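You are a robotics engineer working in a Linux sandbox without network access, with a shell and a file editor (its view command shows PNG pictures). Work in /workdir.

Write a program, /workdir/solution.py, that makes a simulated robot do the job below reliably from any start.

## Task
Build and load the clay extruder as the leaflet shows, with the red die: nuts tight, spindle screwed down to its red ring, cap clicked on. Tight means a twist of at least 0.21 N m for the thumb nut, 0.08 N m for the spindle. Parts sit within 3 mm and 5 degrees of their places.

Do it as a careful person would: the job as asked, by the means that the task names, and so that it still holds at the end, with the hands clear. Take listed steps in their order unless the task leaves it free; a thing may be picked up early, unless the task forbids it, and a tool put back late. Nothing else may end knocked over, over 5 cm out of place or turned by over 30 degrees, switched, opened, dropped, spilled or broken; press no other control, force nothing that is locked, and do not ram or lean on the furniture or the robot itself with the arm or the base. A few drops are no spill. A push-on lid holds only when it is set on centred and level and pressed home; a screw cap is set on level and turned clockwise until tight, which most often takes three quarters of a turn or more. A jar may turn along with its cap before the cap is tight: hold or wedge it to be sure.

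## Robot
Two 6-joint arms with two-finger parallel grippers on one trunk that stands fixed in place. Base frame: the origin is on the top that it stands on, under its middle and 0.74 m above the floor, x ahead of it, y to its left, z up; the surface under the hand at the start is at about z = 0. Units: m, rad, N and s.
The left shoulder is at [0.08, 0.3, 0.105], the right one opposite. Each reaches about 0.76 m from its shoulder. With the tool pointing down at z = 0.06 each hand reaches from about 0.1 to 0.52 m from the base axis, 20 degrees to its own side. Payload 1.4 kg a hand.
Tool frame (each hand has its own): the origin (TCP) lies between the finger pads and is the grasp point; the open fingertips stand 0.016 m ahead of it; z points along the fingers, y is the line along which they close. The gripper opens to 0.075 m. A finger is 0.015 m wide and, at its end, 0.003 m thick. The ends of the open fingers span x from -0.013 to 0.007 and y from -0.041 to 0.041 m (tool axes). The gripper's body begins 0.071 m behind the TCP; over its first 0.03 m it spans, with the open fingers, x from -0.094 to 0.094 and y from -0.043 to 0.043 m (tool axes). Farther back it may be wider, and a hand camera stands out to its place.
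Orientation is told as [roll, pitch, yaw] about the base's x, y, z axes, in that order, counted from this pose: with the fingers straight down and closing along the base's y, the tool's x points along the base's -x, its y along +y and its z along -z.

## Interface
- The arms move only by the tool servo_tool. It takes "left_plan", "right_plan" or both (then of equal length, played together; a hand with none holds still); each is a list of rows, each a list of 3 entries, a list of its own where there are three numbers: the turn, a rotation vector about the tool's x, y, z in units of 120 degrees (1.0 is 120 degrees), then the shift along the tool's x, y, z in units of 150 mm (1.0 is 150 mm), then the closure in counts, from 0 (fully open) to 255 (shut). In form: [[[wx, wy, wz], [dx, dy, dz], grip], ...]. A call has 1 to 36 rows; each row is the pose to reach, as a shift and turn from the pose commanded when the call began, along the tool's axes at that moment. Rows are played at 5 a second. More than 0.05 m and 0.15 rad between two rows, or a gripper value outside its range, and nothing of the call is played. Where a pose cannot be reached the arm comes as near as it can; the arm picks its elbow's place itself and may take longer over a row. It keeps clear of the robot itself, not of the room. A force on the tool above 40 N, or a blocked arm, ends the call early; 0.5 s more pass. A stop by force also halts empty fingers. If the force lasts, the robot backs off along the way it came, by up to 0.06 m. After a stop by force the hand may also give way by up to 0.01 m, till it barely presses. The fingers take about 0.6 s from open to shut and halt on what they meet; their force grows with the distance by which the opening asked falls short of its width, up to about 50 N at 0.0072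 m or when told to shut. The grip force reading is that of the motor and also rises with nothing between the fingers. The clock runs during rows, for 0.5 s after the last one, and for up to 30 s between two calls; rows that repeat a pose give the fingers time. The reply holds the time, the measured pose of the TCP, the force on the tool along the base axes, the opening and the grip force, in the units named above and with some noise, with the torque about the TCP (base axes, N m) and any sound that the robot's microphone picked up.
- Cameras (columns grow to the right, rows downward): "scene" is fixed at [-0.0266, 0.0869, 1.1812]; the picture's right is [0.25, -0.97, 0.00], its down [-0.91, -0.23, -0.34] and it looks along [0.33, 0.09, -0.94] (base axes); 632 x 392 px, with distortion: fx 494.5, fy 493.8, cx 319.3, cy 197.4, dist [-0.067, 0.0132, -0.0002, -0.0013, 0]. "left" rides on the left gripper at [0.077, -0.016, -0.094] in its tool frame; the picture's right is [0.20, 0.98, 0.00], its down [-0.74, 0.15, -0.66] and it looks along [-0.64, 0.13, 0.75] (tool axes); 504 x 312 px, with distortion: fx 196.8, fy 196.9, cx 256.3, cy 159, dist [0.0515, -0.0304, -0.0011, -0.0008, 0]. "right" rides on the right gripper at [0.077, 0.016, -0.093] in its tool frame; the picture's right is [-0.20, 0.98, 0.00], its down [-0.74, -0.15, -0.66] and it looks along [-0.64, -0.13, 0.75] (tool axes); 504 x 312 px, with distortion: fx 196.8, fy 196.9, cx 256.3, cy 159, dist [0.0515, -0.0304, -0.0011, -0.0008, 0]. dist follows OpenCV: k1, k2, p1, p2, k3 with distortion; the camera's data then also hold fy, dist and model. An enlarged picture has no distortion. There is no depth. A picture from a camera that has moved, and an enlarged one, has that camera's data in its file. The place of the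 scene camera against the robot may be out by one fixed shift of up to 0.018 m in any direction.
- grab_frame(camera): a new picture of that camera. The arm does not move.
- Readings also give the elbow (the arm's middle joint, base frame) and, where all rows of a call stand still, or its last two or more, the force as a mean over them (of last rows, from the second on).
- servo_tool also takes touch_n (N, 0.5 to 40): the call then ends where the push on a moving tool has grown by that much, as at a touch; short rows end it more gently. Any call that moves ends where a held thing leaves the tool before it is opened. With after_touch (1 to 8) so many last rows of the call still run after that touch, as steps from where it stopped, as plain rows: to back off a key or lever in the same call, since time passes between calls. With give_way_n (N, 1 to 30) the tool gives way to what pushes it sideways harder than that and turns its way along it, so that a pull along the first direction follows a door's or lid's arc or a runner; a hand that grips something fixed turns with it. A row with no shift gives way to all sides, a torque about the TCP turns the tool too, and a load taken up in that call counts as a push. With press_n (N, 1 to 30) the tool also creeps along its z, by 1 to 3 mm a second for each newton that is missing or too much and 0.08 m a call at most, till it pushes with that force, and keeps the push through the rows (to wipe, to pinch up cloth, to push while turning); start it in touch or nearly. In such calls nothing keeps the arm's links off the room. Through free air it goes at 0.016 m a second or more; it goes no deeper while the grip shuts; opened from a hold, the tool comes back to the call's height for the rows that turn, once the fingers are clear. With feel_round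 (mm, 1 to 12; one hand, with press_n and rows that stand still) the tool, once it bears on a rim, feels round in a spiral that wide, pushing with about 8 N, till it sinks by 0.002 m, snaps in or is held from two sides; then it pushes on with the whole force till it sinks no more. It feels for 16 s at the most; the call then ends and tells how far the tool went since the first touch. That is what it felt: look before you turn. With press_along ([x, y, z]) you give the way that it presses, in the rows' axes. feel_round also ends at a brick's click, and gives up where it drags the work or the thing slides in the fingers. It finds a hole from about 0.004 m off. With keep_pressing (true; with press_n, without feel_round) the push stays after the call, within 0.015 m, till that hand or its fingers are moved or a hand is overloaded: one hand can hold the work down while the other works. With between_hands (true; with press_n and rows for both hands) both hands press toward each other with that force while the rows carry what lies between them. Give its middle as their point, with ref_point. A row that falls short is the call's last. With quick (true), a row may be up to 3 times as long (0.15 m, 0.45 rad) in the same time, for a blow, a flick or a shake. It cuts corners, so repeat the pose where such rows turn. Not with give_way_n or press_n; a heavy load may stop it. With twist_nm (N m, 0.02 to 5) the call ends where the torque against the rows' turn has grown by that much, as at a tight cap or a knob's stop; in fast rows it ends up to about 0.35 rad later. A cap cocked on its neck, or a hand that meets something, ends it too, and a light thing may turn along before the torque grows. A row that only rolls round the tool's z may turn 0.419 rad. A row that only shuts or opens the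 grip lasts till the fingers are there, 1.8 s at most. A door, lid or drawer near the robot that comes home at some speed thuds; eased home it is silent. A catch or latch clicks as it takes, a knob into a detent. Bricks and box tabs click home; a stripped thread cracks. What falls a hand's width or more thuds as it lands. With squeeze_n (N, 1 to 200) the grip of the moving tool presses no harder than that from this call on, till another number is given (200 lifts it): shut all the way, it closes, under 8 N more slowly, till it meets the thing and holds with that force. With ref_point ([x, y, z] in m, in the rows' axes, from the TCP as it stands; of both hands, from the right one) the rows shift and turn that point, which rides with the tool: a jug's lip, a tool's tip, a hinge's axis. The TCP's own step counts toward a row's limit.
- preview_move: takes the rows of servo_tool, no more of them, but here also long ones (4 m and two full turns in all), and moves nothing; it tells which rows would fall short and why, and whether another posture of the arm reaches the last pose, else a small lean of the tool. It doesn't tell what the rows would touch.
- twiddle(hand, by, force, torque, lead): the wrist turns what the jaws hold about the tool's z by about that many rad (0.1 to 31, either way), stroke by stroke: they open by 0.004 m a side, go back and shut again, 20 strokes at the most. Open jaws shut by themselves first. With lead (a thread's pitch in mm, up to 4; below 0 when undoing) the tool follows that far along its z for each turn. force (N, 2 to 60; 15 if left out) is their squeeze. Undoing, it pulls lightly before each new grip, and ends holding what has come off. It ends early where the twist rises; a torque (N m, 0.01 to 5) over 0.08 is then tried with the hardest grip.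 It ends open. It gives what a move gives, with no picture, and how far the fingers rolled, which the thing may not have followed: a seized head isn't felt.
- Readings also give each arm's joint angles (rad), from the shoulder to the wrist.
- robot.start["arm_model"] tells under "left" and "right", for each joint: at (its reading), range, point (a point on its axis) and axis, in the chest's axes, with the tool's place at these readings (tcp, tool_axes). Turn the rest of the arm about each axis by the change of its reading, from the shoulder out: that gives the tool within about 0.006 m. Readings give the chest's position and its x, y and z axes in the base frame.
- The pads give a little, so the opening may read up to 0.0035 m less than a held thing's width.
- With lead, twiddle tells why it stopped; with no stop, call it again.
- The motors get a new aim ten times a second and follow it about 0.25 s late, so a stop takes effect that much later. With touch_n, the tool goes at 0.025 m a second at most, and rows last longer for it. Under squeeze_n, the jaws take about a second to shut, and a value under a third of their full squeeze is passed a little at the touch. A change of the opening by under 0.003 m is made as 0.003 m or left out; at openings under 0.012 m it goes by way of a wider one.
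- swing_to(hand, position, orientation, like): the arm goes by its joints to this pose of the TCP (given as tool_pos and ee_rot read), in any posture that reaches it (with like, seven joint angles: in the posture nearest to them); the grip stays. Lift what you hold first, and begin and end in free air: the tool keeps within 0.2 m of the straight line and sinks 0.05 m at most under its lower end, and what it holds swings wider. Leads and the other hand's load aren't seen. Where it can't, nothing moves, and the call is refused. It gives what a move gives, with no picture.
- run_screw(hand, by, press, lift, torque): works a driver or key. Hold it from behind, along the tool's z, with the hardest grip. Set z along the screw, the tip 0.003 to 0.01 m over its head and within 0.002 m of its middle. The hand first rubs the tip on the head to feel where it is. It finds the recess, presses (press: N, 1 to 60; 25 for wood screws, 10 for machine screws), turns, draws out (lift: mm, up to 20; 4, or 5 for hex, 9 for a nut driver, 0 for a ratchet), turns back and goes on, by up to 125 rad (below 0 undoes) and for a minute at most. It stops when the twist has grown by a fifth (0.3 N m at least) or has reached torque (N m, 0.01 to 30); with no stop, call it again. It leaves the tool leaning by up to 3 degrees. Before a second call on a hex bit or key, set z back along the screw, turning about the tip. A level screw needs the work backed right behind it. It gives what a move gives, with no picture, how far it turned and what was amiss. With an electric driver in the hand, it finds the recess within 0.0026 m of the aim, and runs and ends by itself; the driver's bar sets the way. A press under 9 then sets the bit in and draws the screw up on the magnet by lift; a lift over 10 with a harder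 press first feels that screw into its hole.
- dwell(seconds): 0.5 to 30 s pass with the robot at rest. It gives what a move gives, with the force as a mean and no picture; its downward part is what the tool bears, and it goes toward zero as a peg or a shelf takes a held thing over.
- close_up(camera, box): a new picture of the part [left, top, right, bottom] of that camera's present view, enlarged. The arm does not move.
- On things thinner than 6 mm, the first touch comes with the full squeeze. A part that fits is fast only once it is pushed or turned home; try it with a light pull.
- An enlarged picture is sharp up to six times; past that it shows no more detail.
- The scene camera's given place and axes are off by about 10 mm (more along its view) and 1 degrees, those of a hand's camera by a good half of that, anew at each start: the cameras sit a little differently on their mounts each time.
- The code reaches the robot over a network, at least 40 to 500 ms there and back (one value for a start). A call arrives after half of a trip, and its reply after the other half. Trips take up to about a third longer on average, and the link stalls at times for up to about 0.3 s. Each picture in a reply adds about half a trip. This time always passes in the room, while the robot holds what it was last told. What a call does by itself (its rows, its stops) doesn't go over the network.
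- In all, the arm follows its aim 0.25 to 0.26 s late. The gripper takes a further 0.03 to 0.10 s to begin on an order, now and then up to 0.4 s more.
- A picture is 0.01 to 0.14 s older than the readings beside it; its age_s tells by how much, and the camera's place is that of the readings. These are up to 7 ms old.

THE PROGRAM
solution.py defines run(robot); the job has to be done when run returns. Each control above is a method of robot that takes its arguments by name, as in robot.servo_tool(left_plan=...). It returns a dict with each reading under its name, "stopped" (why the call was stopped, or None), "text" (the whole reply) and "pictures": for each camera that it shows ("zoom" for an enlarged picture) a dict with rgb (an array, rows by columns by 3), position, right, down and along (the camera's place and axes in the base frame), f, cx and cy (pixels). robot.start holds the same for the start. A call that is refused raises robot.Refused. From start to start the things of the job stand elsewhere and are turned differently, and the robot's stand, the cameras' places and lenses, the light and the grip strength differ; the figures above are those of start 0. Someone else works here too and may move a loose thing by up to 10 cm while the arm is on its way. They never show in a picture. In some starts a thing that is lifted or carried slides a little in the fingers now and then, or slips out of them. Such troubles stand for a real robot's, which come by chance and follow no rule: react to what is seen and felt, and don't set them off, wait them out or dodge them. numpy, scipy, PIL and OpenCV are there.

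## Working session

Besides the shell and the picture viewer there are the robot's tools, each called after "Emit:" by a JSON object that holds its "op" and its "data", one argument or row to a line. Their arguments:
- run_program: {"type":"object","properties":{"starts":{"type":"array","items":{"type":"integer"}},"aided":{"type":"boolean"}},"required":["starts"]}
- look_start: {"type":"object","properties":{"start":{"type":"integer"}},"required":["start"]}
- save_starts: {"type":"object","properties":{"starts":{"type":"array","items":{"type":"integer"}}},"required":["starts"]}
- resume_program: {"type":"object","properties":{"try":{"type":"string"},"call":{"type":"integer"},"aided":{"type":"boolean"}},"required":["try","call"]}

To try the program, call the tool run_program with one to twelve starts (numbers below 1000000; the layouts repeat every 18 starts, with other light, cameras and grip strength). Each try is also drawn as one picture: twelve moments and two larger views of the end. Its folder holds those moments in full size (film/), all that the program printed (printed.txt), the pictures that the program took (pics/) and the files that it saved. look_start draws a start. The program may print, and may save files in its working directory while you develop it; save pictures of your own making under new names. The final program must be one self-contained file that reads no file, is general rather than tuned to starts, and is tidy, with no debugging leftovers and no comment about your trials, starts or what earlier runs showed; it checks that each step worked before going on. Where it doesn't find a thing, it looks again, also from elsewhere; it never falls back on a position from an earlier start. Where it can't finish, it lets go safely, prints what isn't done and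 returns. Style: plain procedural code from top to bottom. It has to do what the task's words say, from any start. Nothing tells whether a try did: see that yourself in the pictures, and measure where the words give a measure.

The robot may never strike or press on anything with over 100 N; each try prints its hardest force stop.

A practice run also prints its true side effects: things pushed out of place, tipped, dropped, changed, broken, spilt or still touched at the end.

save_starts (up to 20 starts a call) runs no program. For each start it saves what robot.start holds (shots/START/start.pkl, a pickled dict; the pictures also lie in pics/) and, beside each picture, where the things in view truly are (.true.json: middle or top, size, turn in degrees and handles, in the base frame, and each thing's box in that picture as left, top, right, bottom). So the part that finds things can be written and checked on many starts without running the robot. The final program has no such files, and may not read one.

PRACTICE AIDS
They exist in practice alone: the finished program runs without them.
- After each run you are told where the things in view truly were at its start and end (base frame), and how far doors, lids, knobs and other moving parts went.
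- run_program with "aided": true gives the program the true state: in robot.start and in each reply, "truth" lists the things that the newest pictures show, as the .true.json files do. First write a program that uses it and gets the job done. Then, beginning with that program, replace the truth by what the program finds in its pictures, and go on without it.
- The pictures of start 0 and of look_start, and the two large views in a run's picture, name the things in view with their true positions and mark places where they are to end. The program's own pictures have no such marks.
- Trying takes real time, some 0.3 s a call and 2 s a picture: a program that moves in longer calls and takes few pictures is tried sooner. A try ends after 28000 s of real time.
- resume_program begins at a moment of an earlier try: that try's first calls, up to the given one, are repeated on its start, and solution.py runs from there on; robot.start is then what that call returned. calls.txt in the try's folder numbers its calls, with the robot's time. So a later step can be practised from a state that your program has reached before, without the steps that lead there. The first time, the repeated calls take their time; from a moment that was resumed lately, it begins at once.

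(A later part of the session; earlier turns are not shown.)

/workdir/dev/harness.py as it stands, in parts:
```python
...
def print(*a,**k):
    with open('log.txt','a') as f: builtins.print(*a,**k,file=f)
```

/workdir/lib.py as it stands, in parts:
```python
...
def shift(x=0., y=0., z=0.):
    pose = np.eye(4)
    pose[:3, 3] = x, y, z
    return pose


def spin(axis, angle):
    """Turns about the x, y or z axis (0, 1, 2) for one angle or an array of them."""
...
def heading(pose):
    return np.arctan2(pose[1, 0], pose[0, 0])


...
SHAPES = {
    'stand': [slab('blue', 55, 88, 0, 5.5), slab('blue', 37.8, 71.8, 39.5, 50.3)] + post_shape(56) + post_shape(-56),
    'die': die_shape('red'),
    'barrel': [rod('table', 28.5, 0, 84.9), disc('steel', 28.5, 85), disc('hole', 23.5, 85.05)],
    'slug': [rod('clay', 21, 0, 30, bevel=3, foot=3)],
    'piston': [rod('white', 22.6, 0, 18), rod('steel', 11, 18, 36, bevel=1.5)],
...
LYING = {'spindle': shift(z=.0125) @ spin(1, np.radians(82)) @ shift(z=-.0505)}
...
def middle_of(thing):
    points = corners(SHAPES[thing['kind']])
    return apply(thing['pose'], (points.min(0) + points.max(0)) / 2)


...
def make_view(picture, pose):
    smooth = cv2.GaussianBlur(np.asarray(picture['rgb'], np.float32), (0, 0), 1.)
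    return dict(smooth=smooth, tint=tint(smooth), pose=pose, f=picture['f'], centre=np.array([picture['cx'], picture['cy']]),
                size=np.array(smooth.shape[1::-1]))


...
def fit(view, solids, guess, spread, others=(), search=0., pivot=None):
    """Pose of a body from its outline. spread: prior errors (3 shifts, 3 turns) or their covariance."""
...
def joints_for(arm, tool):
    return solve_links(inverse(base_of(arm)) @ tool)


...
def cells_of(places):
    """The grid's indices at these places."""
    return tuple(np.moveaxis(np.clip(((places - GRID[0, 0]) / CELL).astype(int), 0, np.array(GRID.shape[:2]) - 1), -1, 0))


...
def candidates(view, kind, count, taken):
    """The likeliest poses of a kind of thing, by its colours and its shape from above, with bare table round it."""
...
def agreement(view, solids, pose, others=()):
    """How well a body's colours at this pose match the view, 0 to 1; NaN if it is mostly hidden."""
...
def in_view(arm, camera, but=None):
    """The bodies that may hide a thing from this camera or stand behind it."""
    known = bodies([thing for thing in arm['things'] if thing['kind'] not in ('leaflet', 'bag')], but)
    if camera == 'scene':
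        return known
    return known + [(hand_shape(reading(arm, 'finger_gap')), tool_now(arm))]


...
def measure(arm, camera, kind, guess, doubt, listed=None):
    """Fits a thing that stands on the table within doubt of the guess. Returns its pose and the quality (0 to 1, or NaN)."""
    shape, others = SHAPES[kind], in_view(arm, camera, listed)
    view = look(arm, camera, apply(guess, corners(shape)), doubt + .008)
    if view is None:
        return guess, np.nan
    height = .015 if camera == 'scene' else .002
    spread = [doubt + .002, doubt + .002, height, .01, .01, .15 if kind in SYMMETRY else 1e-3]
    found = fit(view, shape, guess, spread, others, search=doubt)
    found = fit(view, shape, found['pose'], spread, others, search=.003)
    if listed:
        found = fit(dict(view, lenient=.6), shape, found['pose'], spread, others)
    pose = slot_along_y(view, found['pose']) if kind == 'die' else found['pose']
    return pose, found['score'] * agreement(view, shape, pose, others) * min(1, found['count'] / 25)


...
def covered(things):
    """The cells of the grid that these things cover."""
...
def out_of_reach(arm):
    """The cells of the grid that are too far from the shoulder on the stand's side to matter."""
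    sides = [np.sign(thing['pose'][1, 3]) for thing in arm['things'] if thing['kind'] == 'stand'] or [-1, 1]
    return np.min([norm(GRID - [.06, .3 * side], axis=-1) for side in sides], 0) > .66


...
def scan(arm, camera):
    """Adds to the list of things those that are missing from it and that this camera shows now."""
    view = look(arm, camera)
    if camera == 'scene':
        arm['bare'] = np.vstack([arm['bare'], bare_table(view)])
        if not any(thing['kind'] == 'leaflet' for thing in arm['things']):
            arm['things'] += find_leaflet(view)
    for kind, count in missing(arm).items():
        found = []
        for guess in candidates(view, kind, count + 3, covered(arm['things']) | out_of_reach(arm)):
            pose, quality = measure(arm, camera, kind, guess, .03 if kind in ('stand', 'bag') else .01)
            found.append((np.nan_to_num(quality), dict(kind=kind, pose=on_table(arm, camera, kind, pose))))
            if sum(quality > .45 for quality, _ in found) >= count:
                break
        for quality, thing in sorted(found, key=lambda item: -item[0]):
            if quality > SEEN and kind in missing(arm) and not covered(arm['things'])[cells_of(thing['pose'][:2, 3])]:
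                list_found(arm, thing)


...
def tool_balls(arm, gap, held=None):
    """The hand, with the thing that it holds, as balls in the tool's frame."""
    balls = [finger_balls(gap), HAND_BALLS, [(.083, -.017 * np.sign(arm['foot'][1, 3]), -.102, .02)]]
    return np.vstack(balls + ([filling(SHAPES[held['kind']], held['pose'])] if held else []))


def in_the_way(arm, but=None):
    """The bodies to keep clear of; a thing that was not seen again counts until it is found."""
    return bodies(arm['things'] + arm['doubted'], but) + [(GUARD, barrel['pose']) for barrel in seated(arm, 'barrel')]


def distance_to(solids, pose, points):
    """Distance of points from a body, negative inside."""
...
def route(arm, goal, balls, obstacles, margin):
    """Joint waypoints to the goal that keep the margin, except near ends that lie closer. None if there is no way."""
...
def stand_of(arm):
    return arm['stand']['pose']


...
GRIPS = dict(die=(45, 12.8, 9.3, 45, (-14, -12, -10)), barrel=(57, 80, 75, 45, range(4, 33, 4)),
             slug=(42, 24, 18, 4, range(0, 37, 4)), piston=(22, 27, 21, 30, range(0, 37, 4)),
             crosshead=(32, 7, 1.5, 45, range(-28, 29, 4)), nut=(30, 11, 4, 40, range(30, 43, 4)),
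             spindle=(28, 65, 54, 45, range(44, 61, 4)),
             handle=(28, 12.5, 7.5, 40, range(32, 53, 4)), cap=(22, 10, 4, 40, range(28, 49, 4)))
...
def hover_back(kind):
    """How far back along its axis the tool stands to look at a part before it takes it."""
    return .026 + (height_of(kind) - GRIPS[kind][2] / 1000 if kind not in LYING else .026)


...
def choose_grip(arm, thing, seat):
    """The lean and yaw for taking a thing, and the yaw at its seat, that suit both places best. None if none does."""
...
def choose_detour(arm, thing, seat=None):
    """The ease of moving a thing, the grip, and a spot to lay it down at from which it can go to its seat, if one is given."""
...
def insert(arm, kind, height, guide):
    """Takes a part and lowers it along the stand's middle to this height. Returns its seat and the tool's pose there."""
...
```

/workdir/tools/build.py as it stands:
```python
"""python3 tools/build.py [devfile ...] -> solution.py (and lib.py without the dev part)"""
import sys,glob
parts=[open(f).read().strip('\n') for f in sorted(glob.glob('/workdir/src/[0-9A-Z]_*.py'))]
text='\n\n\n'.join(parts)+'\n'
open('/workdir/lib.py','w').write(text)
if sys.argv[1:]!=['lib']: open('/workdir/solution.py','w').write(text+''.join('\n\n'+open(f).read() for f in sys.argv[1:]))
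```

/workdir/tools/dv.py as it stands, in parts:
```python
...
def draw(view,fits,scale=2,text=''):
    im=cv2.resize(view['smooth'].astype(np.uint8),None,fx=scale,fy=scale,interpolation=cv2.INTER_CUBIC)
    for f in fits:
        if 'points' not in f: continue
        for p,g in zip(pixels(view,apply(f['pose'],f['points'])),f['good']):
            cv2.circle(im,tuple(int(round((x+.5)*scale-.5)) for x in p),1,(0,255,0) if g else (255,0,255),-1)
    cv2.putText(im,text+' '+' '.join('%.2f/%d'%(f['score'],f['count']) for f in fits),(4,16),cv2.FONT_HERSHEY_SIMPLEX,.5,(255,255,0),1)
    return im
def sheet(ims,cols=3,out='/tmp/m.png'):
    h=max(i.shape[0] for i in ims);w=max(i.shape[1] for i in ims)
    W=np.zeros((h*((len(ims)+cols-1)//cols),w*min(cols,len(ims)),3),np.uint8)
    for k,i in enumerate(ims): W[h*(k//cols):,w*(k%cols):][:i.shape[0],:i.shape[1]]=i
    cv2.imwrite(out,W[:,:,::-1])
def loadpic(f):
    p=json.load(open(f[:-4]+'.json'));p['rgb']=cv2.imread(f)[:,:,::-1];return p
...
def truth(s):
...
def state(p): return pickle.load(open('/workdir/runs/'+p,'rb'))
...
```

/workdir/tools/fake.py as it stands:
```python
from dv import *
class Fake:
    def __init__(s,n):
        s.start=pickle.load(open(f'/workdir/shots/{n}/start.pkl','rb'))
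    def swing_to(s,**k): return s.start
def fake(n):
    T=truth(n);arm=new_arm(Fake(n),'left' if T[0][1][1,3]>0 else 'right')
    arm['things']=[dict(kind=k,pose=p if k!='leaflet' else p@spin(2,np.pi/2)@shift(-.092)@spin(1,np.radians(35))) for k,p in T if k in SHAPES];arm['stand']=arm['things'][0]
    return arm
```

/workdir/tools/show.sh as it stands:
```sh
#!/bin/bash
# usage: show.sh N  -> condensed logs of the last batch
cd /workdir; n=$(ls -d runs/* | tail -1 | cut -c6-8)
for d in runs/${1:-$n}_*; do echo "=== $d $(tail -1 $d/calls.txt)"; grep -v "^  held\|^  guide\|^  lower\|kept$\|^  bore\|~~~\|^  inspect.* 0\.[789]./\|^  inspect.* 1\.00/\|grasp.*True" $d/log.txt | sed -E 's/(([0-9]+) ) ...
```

View /tmp/m.png

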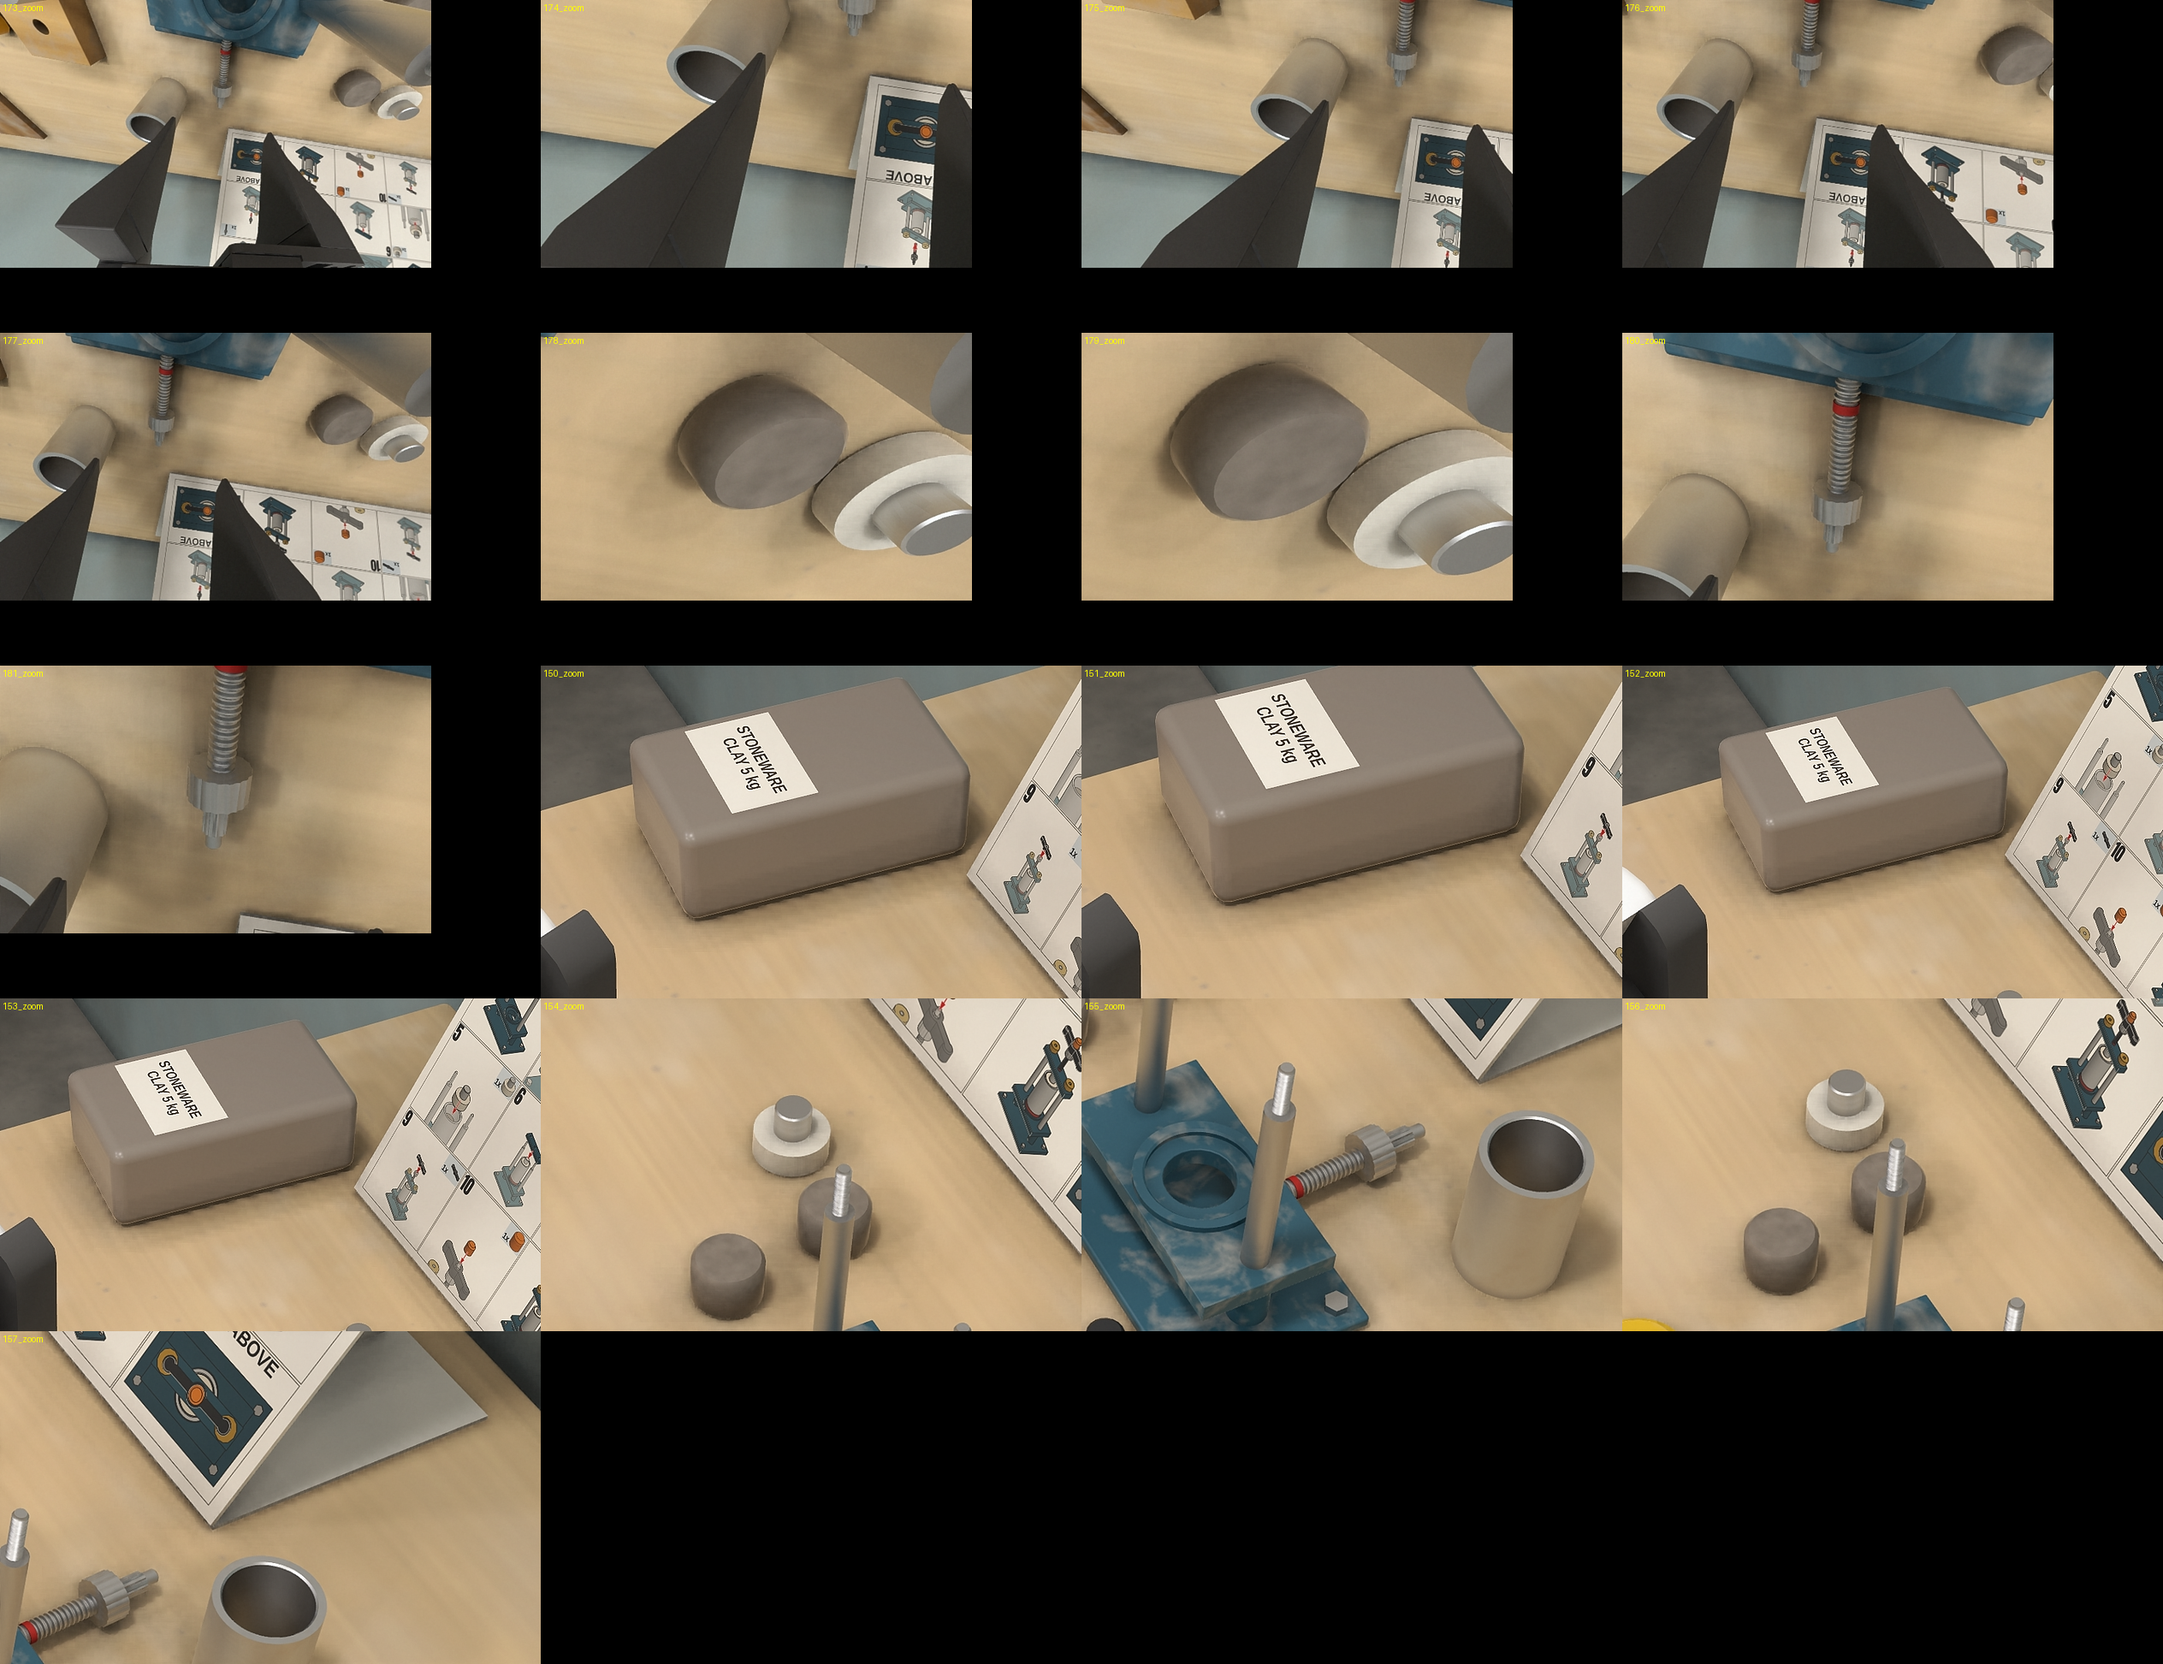

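```bash
cd /workdir && cat > /tmp/a.py <<'E'
import sys;sys.path.insert(0,'/workdir/tools')
from dv import *
import lib
a=state('050_start35/state_01.pkl')
p=loadpic('runs/050_start35/pics/149_zoom.png');view=make_view(p,a['scene'])
ims=[]
for kind,pics in (('spindle',('154','155','156','157')),('bag',('150','151','152','153'))):
  C=candidates(view,kind,4,covered(a['things'])|out_of_reach(a))
  for g,n in zip(C,pics):
    v=make_view(loadpic(f'runs/050_start35/pics/{n}_zoom.png'),a['scene']);others=in_view(a,'scene');shape=SHAPES[kind];doubt=.01 if kind=='spindle' else .03
    spread = [doubt + .002, doubt + .002, .015, .01, .01, .15]
    f=fit(v,shape,g,spread,others,search=doubt);f=fit(v,shape,f['pose'],spread,others,search=.003)
    print(kind,g[:3,3],np.degrees(heading(g@inverse(LYING.get(kind,np.eye(4))))),f['score'],f['count'],agreement(v,shape,f['pose'],others))
    ims.append(draw(v,[f],1))
sheet(ims,4)
E
python3 /tmp/a.py
```

```text
spindle [0.44 0.48 0.01] 90.0 0.2777777777777778 5 0.5812655302036759
spindle [0.41 0.29 0.01] 10.0 0.4782608695652174 55 0.6182656794047634
spindle [0.49 0.53 0.01] -140.0 0.02702702702702703 1 nan
spindle [0.65 0.33 0.01] 180.0 0.14166666666666666 17 0.8273844437004262
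bag [0.44 0.82 0.  ] 80.0 0.2014388489208633 56 0.6634605970549997
bag [0.43 0.8  0.  ] 70.0 0.03536977491961415 11 0.43983197745349434
bag [0.45 0.8  0.  ] 110.0 0.0847457627118644 20 0.5108439428536519
bag [0.48 0.79 0.  ] 140.0 0.10267857142857142 23 0.3370507186906013
```

View /tmp/m.png

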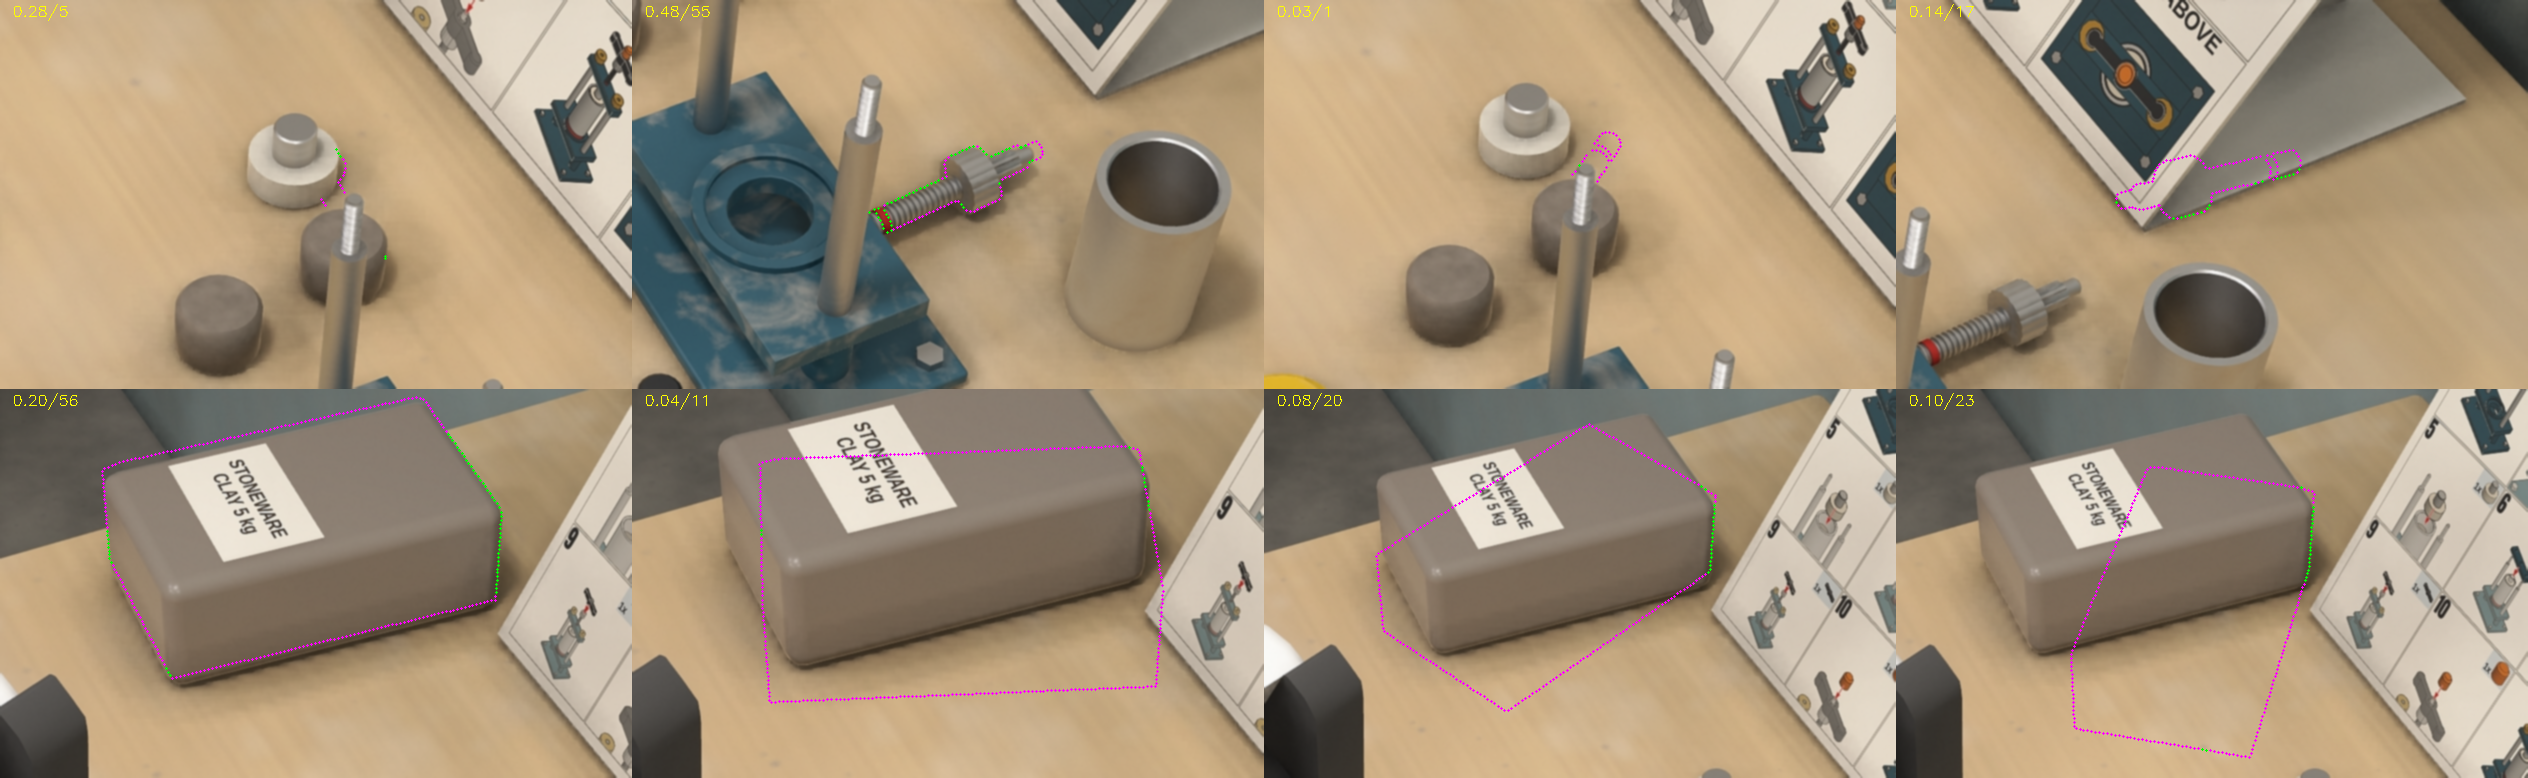

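```bash
cd /workdir && python3 - <<'E'
import sys;sys.path.insert(0,'tools');from sub import sub
sub('src/6_find.py',"[cells_of(thing['pose'][:2, 3])]:","[cells_of(middle_of(thing)[:2])]:")
sub('src/6_find.py',"    if listed:\n        found = fit(dict(view, lenient=.6)","    if listed or kind == 'bag':\n        found = fit(dict(view, lenient=.6)")
E
python3 tools/build.py lib; cat > /tmp/a.py <<'E'
import sys;sys.path.insert(0,'/workdir/tools')
from dv import *
import lib
a=state('050_start35/state_10.pkl')
print([(t['kind'],t.get('seated')) for t in a['things']])
th=dict(kind='spindle',pose=shift(.455,.304)@spin(2,np.radians(3))@LYING['spindle']);a['things'].append(th)
seat=stand_of(a)@shift(z=.1775)
print(choose_grip(a,th,seat))
r=choose_detour(a,th,seat);print(r[0],th['pose']@r[1],r[2])
g=r[1];q=joints_for(a,th['pose']@g@shift(z=-hover_back('spindle')));print(q)
print(route(a,q,tool_balls(a,.044),in_the_way(a),.025))
a=state('050_start35/state_01.pkl')
p=loadpic('runs/050_start35/pics/149_zoom.png');view=make_view(p,a['scene'])
kind='bag'
for g,n in zip(candidates(view,kind,4,covered(a['things'])|out_of_reach(a)),('150','151','152','153')):
    v=make_view(loadpic(f'runs/050_start35/pics/{n}_zoom.png'),a['scene']);others=in_view(a,'scene');shape=SHAPES[kind];doubt=.03
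    spread = [doubt + .002, doubt + .002, .015, .01, .01, .15]
    f=fit(v,shape,g,spread,others,search=doubt);f=fit(v,shape,f['pose'],spread,others,search=.003);f=fit(dict(v,lenient=.6),shape,f['pose'],spread,others)
    print(f['score'],agreement(v,shape,f['pose'],others),f['pose'][:3,3])
E
python3 /tmp/a.py; tools/show.sh 050 170 | awk '/===/{p=($2!~/start(29|35)$/)} p' | cut -c1-330
```

```text
[('leaflet', None), ('stand', None), ('green die', None), ('yellow die', None), ('cap', None), ('handle', None), ('block', None), ('die', True), ('barrel', True), ('slug', True), ('slug', True), ('piston', True), ('crosshead', True), ('nut', True), ('nut', True)]
None
-0.00708287565296365 [[-1.   -0.09 -0.02  0.47]
 [-0.09  0.96  0.27  0.3 ]
 [-0.01  0.27 -0.96  0.02]
 [ 0.    0.    0.    1.  ]] [[ 0.    1.    0.    0.14]
 [-0.14  0.   -0.99  0.17]
 [-0.99  0.    0.14  0.01]
 [ 0.    0.    0.    1.  ]]
[-0.11  0.84  0.91  1.46  0.27  0.21]
[array([-0.22,  0.57,  0.88,  1.45,  0.26,  0.47]), array([-0.11,  0.84,  0.91,  1.46,  0.27,  0.21])]
0.8028673835125448 0.646158326893525 [0.45 0.87 0.  ]
0.0707395498392283 0.4333724945262548 [ 0.44  0.81 -0.  ]
0.14163090128755365 0.5510964681634459 [ 0.45  0.85 -0.01]
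0.12946428571428573 0.3319899456423072 [ 0.46  0.77 -0.01]
=== runs/050_start18 915 2273.7 s servo_tool
# calibrate 16.4 # take_stock 150.5 # seat_die 150.5 
  laid [141.5 -25.3  25.8]
# seat_barrel 304.8 # load_slug 349.8 # load_slug 404.8 # seat_piston 464.7 # seat_crosshead 520.4 # fasten_nut 570.5 
123 123 124 124 123 124.. 123 124.. 71! 123 2! 1! 1! 1! [True 0.74 -0]   inspect nut [ 0.   0.5 -1.3 -0.4  0.2 -0. ] 0.97/106 []
# fasten_nut 1008.8 
120.. 22! 119 1! 68! [True 0.75 0]   inspect nut [-0.6 -0.8 -0.3 -1.   0.8 -0. ] 0.91/89 []
# fasten_spindle 1437.7 
104! 6! 10! 97! [False 0.07 107] 6! [False 0.06 107] 5! [False 0.10 107] 103! [False 0.08 107] 112.. 97! 112 103! 112 104! 112 94! 112 96! 72! 98! 19! [False 0.08 107] 67
  ring 4.0 []
# seat_handle 2073.0 
  laid [165.8 693.4  24.4]
# square_handle 2192.1 # click_cap 2212.8 
  HEARD snap 2263.4
# stand_back 2269.0 
The extruder is built and loaded.
=== runs/050_start19 924 2065.2 s servo_tool
# calibrate 50.6 # take_stock 158.6 # seat_die 158.6 
  laid [  35.4 -549.8   26.4]
# seat_barrel 290.1 # load_slug 341.7 # load_slug 395.2 
  not seen spindle FORGOTTEN
# seat_piston 443.2 
  not seen piston FORGOTTEN
  grasp 448 piston False lean 8 [320.6  11.    0. ] at 0 yaw 45  gap 39.1
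# seat_crosshead 535.1 # fasten_nut 586.0 
127.. 128.. 29! 30! 66~ 66~ [True 0.66 1]   inspect nut [ 1.   0.4 -0.2 -0.9  0.   0. ] 0.97/93 []
# fasten_nut 991.5 
  laid [ 283.2 -400.8   21.1]
  at stroke_yaws < start_thread < screw_in < fasten_nut t 1052.4
Setback: there is no room to turn the hand.
  laid [  56.7 -743.3   13.7]
128 128 127 128.. 127 128.. 120~ 1! 2! 75~ [True 0.76 0]   inspect nut [ 0.9 -0.3 -0.5 -0.7  0.7 -0. ] 0.97/97 []
# fasten_spindle 1458.8 
116.. 115 116.. 112! 115 115 [True 0.41 3]   guide crosshead [ 1.6  0.6 -0.4] 0.81/68
  ring 3.8 []
# seat_handle 1892.8 
  laid [  48.8 -594.1   24.4]
# square_handle 1991.9 # click_cap 2010.5 
  HEARD snap 2056.1
# stand_back 2060.8 
The extruder is built and loaded.
=== runs/050_start20 900 1929.7 s servo_tool
# calibrate 50.4 # take_stock 156.2 # seat_die 179.9 # seat_barrel 241.7 # load_slug 281.6 # load_slug 328.9 # seat_piston 378.4 # seat_crosshead 430.0 # fasten_nut 478.5 
115.. 116 115 115 115 116 115 115 115 116 115.. 117~ 71~ [True 0.79 0]   inspect nut [ 1.2  0.9 -1.6 -0.7  0.6  0. ] 0.94/101 []
# fasten_nut 883.8 
  grasp 891 nut False lean 30 [503.3 137.7   0. ] at -0 yaw -0  gap 45.9
112 111.. 112 111.. 69! 73~ 91! 76~ [True 0.71 0]   inspect nut [ 1.5 -0.4 -0.9 -0.6  1.1  0. ] 0.96/106 []
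# fasten_spindle 1362.7 
111.. 112 111 111 112 111 111 111 69! 111 111 [True 0.41 10]   guide crosshead [ 0.3  0.1 -0.8] 0.89/65
  ring 3.8 []
# seat_handle 1788.7 
  laid [ 50.9 622.4  24. ]
# square_handle 1863.0 # click_cap 1880.4 
  HEARD snap 1920.8
# stand_back 1925.6 
The extruder is built and loaded.
=== runs/050_start22 1264 2507.8 s servo_tool
# calibrate 20.0 # take_stock 121.2 # seat_die 121.2 
  laid [  68.6 -621.4   26.2]
# seat_barrel 231.0 # load_slug 271.2 
  at travel < grasp < take < insert < load_slug t 277.3
Setback: the arm was stopped on its way (out of reach).
  at travel < grasp < take < insert < load_slug t 280.9
Setback: the arm was stopped on its way (out of reach).
# load_slug 312.4 # seat_piston 356.6 # seat_crosshead 402.5 # fasten_nut 453.4 
  at lower < lower < start_thread < screw_in < fasten_nut t 724.2
Setback: the nut does not go in.
  laid [195.1 -46.   20.1]
112 111 112 111 111 71! 111.. 112 111 111 110 53~ 65~ 57~ 51~ [True 0.70 0]   inspect nut [ 3.9  0.2 -0.7 -0.7  0.5 -0. ] 0.96/102 []
# fasten_nut 1426.3 
115 115 116 116 116 115.. 116 115 116.. 82! 93~ 118~ [True 0.71 0]   inspect nut [ 3.7  0.7 -0.9 -0.6  0.2 -0. ] 0.89/96 []
# fasten_spindle 1916.4 
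112 111 112.. 111 112.. 108! 112 [True 0.63 2]   guide crosshead [ 2.   1.4 -0.1] 0.98/90
  ring 4.0 []
# seat_handle 2352.6 
  laid [157.9  59.7  23.5]
# square_handle 2439.2 # click_cap 2457.3 
  HEARD snap 2498.8
# stand_back 2504.0 
The extruder is built and loaded.
=== runs/050_start24 860 1952.6 s servo_tool
# calibrate 35.1 # take_stock 128.8 # seat_die 128.8 # seat_barrel 202.0 # load_slug 241.2 # load_slug 293.1 # seat_piston 339.3 # seat_crosshead 396.2 # fasten_nut 447.8 
  not seen nut FORGOTTEN
  grasp 454 nut False lean 30 [479.8 199.2   0. ] at -0 yaw 15  gap 45.8
108 108 108 109 108 108 107 108 107 108.. 99! 108.. 109 23! 7! 91! 86~ [True 1.04 30]   inspect nut [ 1.9 -0.5 -0.9  0.1  1.   0. ] 0.96/105 []
# fasten_nut 867.8 
112 111 112 111 111 111 112 111 112 112 111.. 112 111.. 109 110 110 [True 0.89 23]   inspect nut [ 1.5 -0.7 -1.2  0.3  1.1  0. ] 0.93/100 []
# fasten_spindle 1288.6 
  not seen spindle FORGOTTEN
  laid [234.9 144.3  20. ]
104 103 104 104 103 103 104 103.. 104 103 104 104 104 103.. 2! 103 8! 103 103 101! [True 0.69 1]   guide crosshead [ 0.2  0.1 -0.5] 0.87/60
  ring 3.8 []
# seat_handle 1798.7 
  laid [ 32.7 583.3  24. ]
# square_handle 1882.2 
  inspect handle [ 0.5 -0.1  1.1  1.2  2.2  1.7] 0.69/116 []
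# click_cap 1900.5 
  HEARD snap 1943.8
# stand_back 1948.5 
The extruder is built and loaded.
=== runs/050_start25 987 2083.6 s servo_tool
# calibrate 47.0 # take_stock 153.7 
  at search < take_stock t 256.2
Setback: the crosshead is not to be found.
# seat_die 315.0 # seat_barrel 377.4 # load_slug 418.8 # load_slug 472.0 # seat_piston 516.5 # seat_crosshead 566.8 # fasten_nut 607.2 
127 128.. 127 128 128 128 109! 128 80~ 1! 1! [True 0.88 0]   inspect nut [-0.3  1.3 -0.  -0.5  0.1 -0. ] 0.94/102 []
# fasten_nut 1027.9 
132.. 28! 49! 125~ 132 [True 0.58 17]   inspect nut [-0.1  0.1  0.2 -0.8  1.1  0. ] 0.93/102 []
# fasten_spindle 1482.7 
  laid [102.  519.2  20.5]
112.. 56! 2! 5! 4! [True 0.63 2]   guide crosshead [ 0.4 -0.2 -0.2] 0.68/46
  ring 5.0 []
# seat_handle 1915.9 
  laid [ 24.6 622.7  24.6]
# square_handle 2022.4 # click_cap 2039.9 
  HEARD snap 2075.2
# stand_back 2079.7 
The extruder is built and loaded.
=== runs/050_start26 881 2050.7 s servo_tool
# calibrate 15.3 # take_stock 129.9 # seat_die 129.9 # seat_barrel 193.9 # load_slug 234.8 # load_slug 286.4 # seat_piston 337.6 # seat_crosshead 379.5 # fasten_nut 429.9 
128 127 128 127.. 128 127.. 129~ 3! 68~ 31! [True 0.63 1]   inspect nut [ 0.8 -0.3 -1.  -0.4  0.7 -0. ] 0.94/103 []
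# fasten_nut 891.6 
128.. 127.. 128 127 127 128 127.. 109~ 62~ 78! [True 0.72 1]   inspect nut [ 0.9 -0.2 -1.3 -0.3  0.9  0. ] 0.94/102 []
# fasten_spindle 1310.6 
  laid [119.8  50.   20. ]
108 7! 108.. 5! 108.. 38~ 30~ 36~ 36~   STOP stopped in row 3 (left hand): the held thing left the tool; the comman 1815.4
[False 0.02 21] 49~ [True 0.37 2]   guide crosshead [ 1.1 -0.6 -0.4] 0.91/82
  ring 3.5 []
# seat_handle 1842.0 
  laid [179.8  35.9  24.4]
  laid [ 154.4 -104.4   23.5]
# square_handle 1975.8 # click_cap 1993.2 
  HEARD snap 2041.0
# stand_back 2046.0 
The extruder is built and loaded.
=== runs/050_start27 839 2142.5 s servo_tool
# calibrate 20.7 # take_stock 153.0 # seat_die 153.0 
  laid [139.3 -88.3  26.4]
# seat_barrel 253.1 # load_slug 303.8 # load_slug 372.4 # seat_piston 428.3 # seat_crosshead 492.5 # fasten_nut 542.1 
127 127 128 127 128 128 128 127 128 128 127 128 128 128 127 128 127 27! 72! 73~ 69~ [True 0.69 1]   inspect nut [ 0.4  0.3 -0.7 -1.4  0.3 -0. ] 1.00/108 []
# fasten_nut 990.8 
128 128 127 127 128 127 127 128 128 127 127 128 127 127 128 128 127 13! 64! 95~ 90~ [True 0.70 16]   inspect nut [ 0.8  0.6 -0.9 -0.4  0.9 -0. ] 0.96/104 []
# fasten_spindle 1419.3 
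  laid [131.7 -67.8  20.2]
120 119 120.. 119 120 120 2! 120 117! 120.. 82! 120 64! [True 0.62 3]   guide crosshead [ 0.4 -0.1 -0.2] 0.87/46
  ring 3.8 []
# seat_handle 1952.1 
  laid [361.3  25.1  23.5]
# square_handle 2052.5 # click_cap 2072.7 
  HEARD snap 2132.0
# stand_back 2137.6 
The extruder is built and loaded.
=== runs/050_start28 1041 2081.9 s servo_tool
# calibrate 49.4 # take_stock 160.1 # seat_die 246.7 # seat_barrel 300.6 # load_slug 348.0 # load_slug 397.7 # seat_piston 444.0 # seat_crosshead 490.2 
  not seen crosshead FORGOTTEN
  grasp 496 crosshead False lean 16 [ 176.7 -502.6    0. ] at 0 yaw 180  gap 47.0
# fasten_nut 551.7 
116.. 115 86~ [True 0.71 9]   inspect nut [ 1.7  0.1 -2.1 -1.2  0.6 -0. ] 0.94/102 []
# fasten_nut 999.9 
120 116! 120.. 121 120.. 118 87~ 78! [True 0.83 8]   inspect nut [ 1.6 -0.8 -1.3 -0.9  1.1 -0. ] 0.96/105 []
# fasten_spindle 1433.6 
  laid [  51.9 -526.9   20.5]
120.. [True 0.44 3]   guide crosshead [ 1.3 -1.6 -0.1] 0.77/36
  ring 2.5 []
# seat_handle 1926.5 
  laid [104.7 125.3  24. ]
# square_handle 2010.5 # click_cap 2028.1 
  HEARD snap 2073.0
# stand_back 2077.6 
The extruder is built and loaded.
=== runs/050_start32 873 1942.0 s servo_tool
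# calibrate 44.2 # take_stock 142.3 # seat_die 155.5 # seat_barrel 220.4 # load_slug 279.0 # load_slug 332.0 # seat_piston 376.6 # seat_crosshead 424.8 # fasten_nut 485.4 
  STOP stopped in row 8 (left hand): the held thing left the tool; the comman 516.3
  at travel < bring < start_thread < screw_in < fasten_nut t 517.1
Setback: the arm was stopped on its way (stopped in row 8 (left hand): the held thing left the tool; the commanded pose is now the measured one).
119 119 119 120 119 120 120 119 120.. 30! 22! 69~ 68~ [True 0.61 1]   inspect nut [ 0.4 -0.2 -0.2 -1.2  0.4 -0. ] 1.00/103 []
# fasten_nut 915.1 
120.. 15! 62~ 62~ 52~ [True 0.60 0]   inspect nut [ 0.3  0.2 -0.6 -0.5  1.  -0. ] 0.93/100 []
# fasten_spindle 1287.6 
  laid [ 64.6 120.9  20.5]
112 112 112 111 111 112.. 111 3! 5! 111 [True 0.52 2]   guide crosshead [0.6 0.3 0.1] 0.69/50
  ring 3.8 []
# seat_handle 1779.6 
  laid [142.6 -64.5  23.5]
# square_handle 1868.2 # click_cap 1886.6 
  HEARD snap 1933.4
# stand_back 1938.0 
The extruder is built and loaded.
```

```bash
cd /workdir && cat tools/mc.py tools/near.py | cut -c1-220; python3 - <<'E'
import sys;sys.path.insert(0,'/workdir/tools')
from dv import *
import collections
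D=collections.defaultdict(list)
for s in range(18):
    T=truth(s);y0=T[0][1][1,3]
    for k,p in T[1:]:
        if k in GRIPS:
            m=middle_of(dict(kind=k,pose=p));D[k].append((m[0],m[1]-y0,np.hypot(m[0]-.06,m[1]-.3*np.sign(y0)),distance_to(SHAPES['stand'],T[0][1],np.r_[m[:2],.003])))
for k,v in D.items(): v=np.array(v);print(k,len(v),v.min(0),v.max(0))
E
```

```text
"""mc.py a b : pick planning on synthetic layouts"""
import sys;sys.path.insert(0,'tools')
from fake import *
import lib
GROUP=dict(die='L',barrel='L',slug='L',piston='L',crosshead='R',nut='R',spindle='R',cap='R',handle='H')
POOL={'L':[],'R':[],'H':[]};TR=[truth(s) for s in range(18)]
for T in TR:
    for k,p in T:
        if k in GROUP: POOL[GROUP[k]].append(middle_of(dict(kind=k,pose=p))[:2]-[0,T[0][1][1,3]])
def layout(seed):
    r=np.random.default_rng(seed);arm=fake(seed%18);y0=stand_of(arm)[1,3]
    arm['things']=[t for t in arm['things'] if t['kind'] not in GROUP]
    arm['errors']['offset']=r.normal(0,[0,.008,.01,.045,.025,.025]);arm['errors']['base'][2]=r.normal(0,.003)
    for k in ('crosshead','spindle','handle','barrel','die','piston','slug','slug','nut','nut','cap'):
        while True:
            xy=POOL[GROUP[k]][r.integers(len(POOL[GROUP[k]]))]+[0,y0]+r.normal(0,.02,2)
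            p=shift(*xy)@spin(2,r.uniform(-np.pi,np.pi))@LYING.get(k,np.eye(4));pts=apply(p,corners(SHAPES[k]))*[1,1,0]+[0,0,.004]
            pts=np.vstack([pts,pts.mean(0)+(pts-pts.mean(0))*.5,pts.mean(0)[None]])
            if not(.1<xy[0]<.53 and abs(xy[1]-y0)<.38): continue
            if min(distance_to(*b,pts).min() for b in bodies(arm['things']))<.004: continue
            if min(distance_to(FOOT,shift(.06,y,.105),pts).min() for y in(.3,-.3))<.02 or distance_to(MAST,np.eye(4),pts).min()<.03: continue
            arm['things'].append(dict(kind=k,pose=p));break
    g=GRID[::8,::8].reshape(-1,2);g=np.c_[g,0*g[:,0]][(g[:,0]>.05)&(g[:,0]<.55)&(abs(g[:,1]-y0)<.42)]
    arm['bare']=g[np.min([distance_to(*b,g+[0,0,.004]) for b in bodies(arm['things'])+[(FOOT,arm['foot']),(MAST,np.eye(4))]],0)>.03]
    return arm
SEQ=[('die',.052),('barrel',.062),('slug',.134),('slug',.134),('piston',.128),('crosshead',.19),('nut',.189),('nut',.189),('spindle',.1775),('handle',.2385),('cap',.258)]
def seat_of(arm,kind,z):
    seat=stand_of(arm)@shift(0,{0:POST,1:-POST}[len(seated(arm,'nut'))] if kind=='nut' else 0,z)
    return seat@spin(1,-.22)@spin(2,np.pi/2) if kind=='crosshead' else seat
def put(arm,kind,seat):
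    list_seated(arm,kind,stand_of(arm)@shift(z=.167)@spin(2,np.pi/2) if kind=='crosshead' else seat@shift(z=-.06 if kind=='slug' else -.008 if kind=='nut' else -.012 if kind=='spindle' else 0)@spin(2,np.pi/2 if kind=='ha
if __name__=='__main__':
  for n in range(*map(int,sys.argv[1:3])):
    arm=layout(n);out=[]
    for kind,z in SEQ:
        seat=seat_of(arm,kind,z);th=loose(arm,kind)[0];c=choose_grip(arm,th,seat);w='%s(%.0f %.0f r%.0f)'%(kind,*(middle_of(th)-stand_of(arm)[:3,3]*[0,1,0])[:2]*1e3,1e3*norm((middle_of(th)-arm['foot'][:3,3])[:2]))
        for k in range(5):
            if c: break
            try:
                o,grip,spot=choose_move(arm,th,seat);t=pick_ease(arm,o['kind'],(o['pose']@grip)[None],in_the_way(arm,o))[0];t2=pick_ease(arm,o['kind'],(spot@grip)[None],in_the_way(arm,o))[0]
                if min(t,t2)<.003: out.append('tight %s %.0f %.0f'%(w,t*1e3,t2*1e3))
                if o is not th: out.append('aside %s for %s'%(o['kind'],w))
                elif k: out.append('again '+w)
                o['pose']=spot;c=choose_grip(arm,th,seat)
            except Setback as e: out.append('FAIL '+w);break
        else: out.append('LOOP '+w)
        forget(arm,th);put(arm,kind,seat)
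    print(n,'%.2f'%stand_of(arm)[1,3],' | '.join(out),flush=True)
"""near.py RUN STATE t0 t1 : least room between the hand and each listed thing per move"""
import sys;sys.path.insert(0,'tools')
from dv import *
run,st,t0,t1=sys.argv[1],sys.argv[2],float(sys.argv[3]),float(sys.argv[4])
arm=state(f'{run}/state_{st}.pkl');arm.setdefault('doubted',[])
f=open(f'runs/{run}/moves.pkl','rb')
while True:
    try: m=pickle.load(f)
    except EOFError: break
    if t0<=m['t']<=t1 and m['hand']==arm['hand']:
        rows=np.array([r for a,b in zip([m['q0']]+list(m['path']),list(m['path'])) for r in divide(a,b,.01,.05)]+[m['q1']])
        J=true_joints(arm,rows,0);T=tool_at(arm,J);balls=tool_balls(arm,float(sys.argv[5]) if len(sys.argv)>5 else .044)
        pts=balls[:,:3]@T[:,:3,:3].transpose(0,2,1)+T[:,None,:3,3];out=[]
        for th in arm['things']+[dict(kind='FOOT',pose=arm['foot']),dict(kind='MAST',pose=np.eye(4))]:
            d=distance_to(SHAPES.get(th['kind']) or globals()[th['kind']],th['pose'],pts)-balls[:,3]
            if d.min()<.012: out.append('%s %.1f@%s'%(th['kind'],d.min()*1e3,(balls[d.min(0).argmin(),:3]*1e3).round().astype(int)))
        print('%.0f'%m['t'],len(m['path']),(T[-1,:3,3]*1e3).round(),'miss',((tool_at(arm,true_joints(arm,m['path'][-1],0))-T[-1])[:3,3]*1e3).round(),m['r'] and m['r'][:30],'|',' '.join(out))
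die 17 [ 0.08 -0.    0.14  0.06] [0.48 0.36 0.51 0.27]
barrel 18 [ 0.15 -0.08  0.16  0.04] [0.5  0.38 0.54 0.29]
slug 36 [ 0.13 -0.18  0.11  0.02] [0.53 0.33 0.57 0.25]
piston 18 [0.13 0.04 0.14 0.03] [0.5  0.34 0.59 0.25]
crosshead 18 [ 0.1  -0.33  0.19  0.04] [0.53 0.01 0.47 0.26]
handle 18 [ 0.12 -0.16  0.14  0.02] [0.3  0.24 0.36 0.21]
nut 36 [ 0.13 -0.36  0.12  0.04] [0.6  0.21 0.55 0.3 ]
spindle 18 [ 0.09 -0.32  0.13  0.03] [0.54 0.   0.5  0.25]
cap 18 [ 0.17 -0.35  0.14  0.04] [0.49 0.01 0.45 0.26]
```

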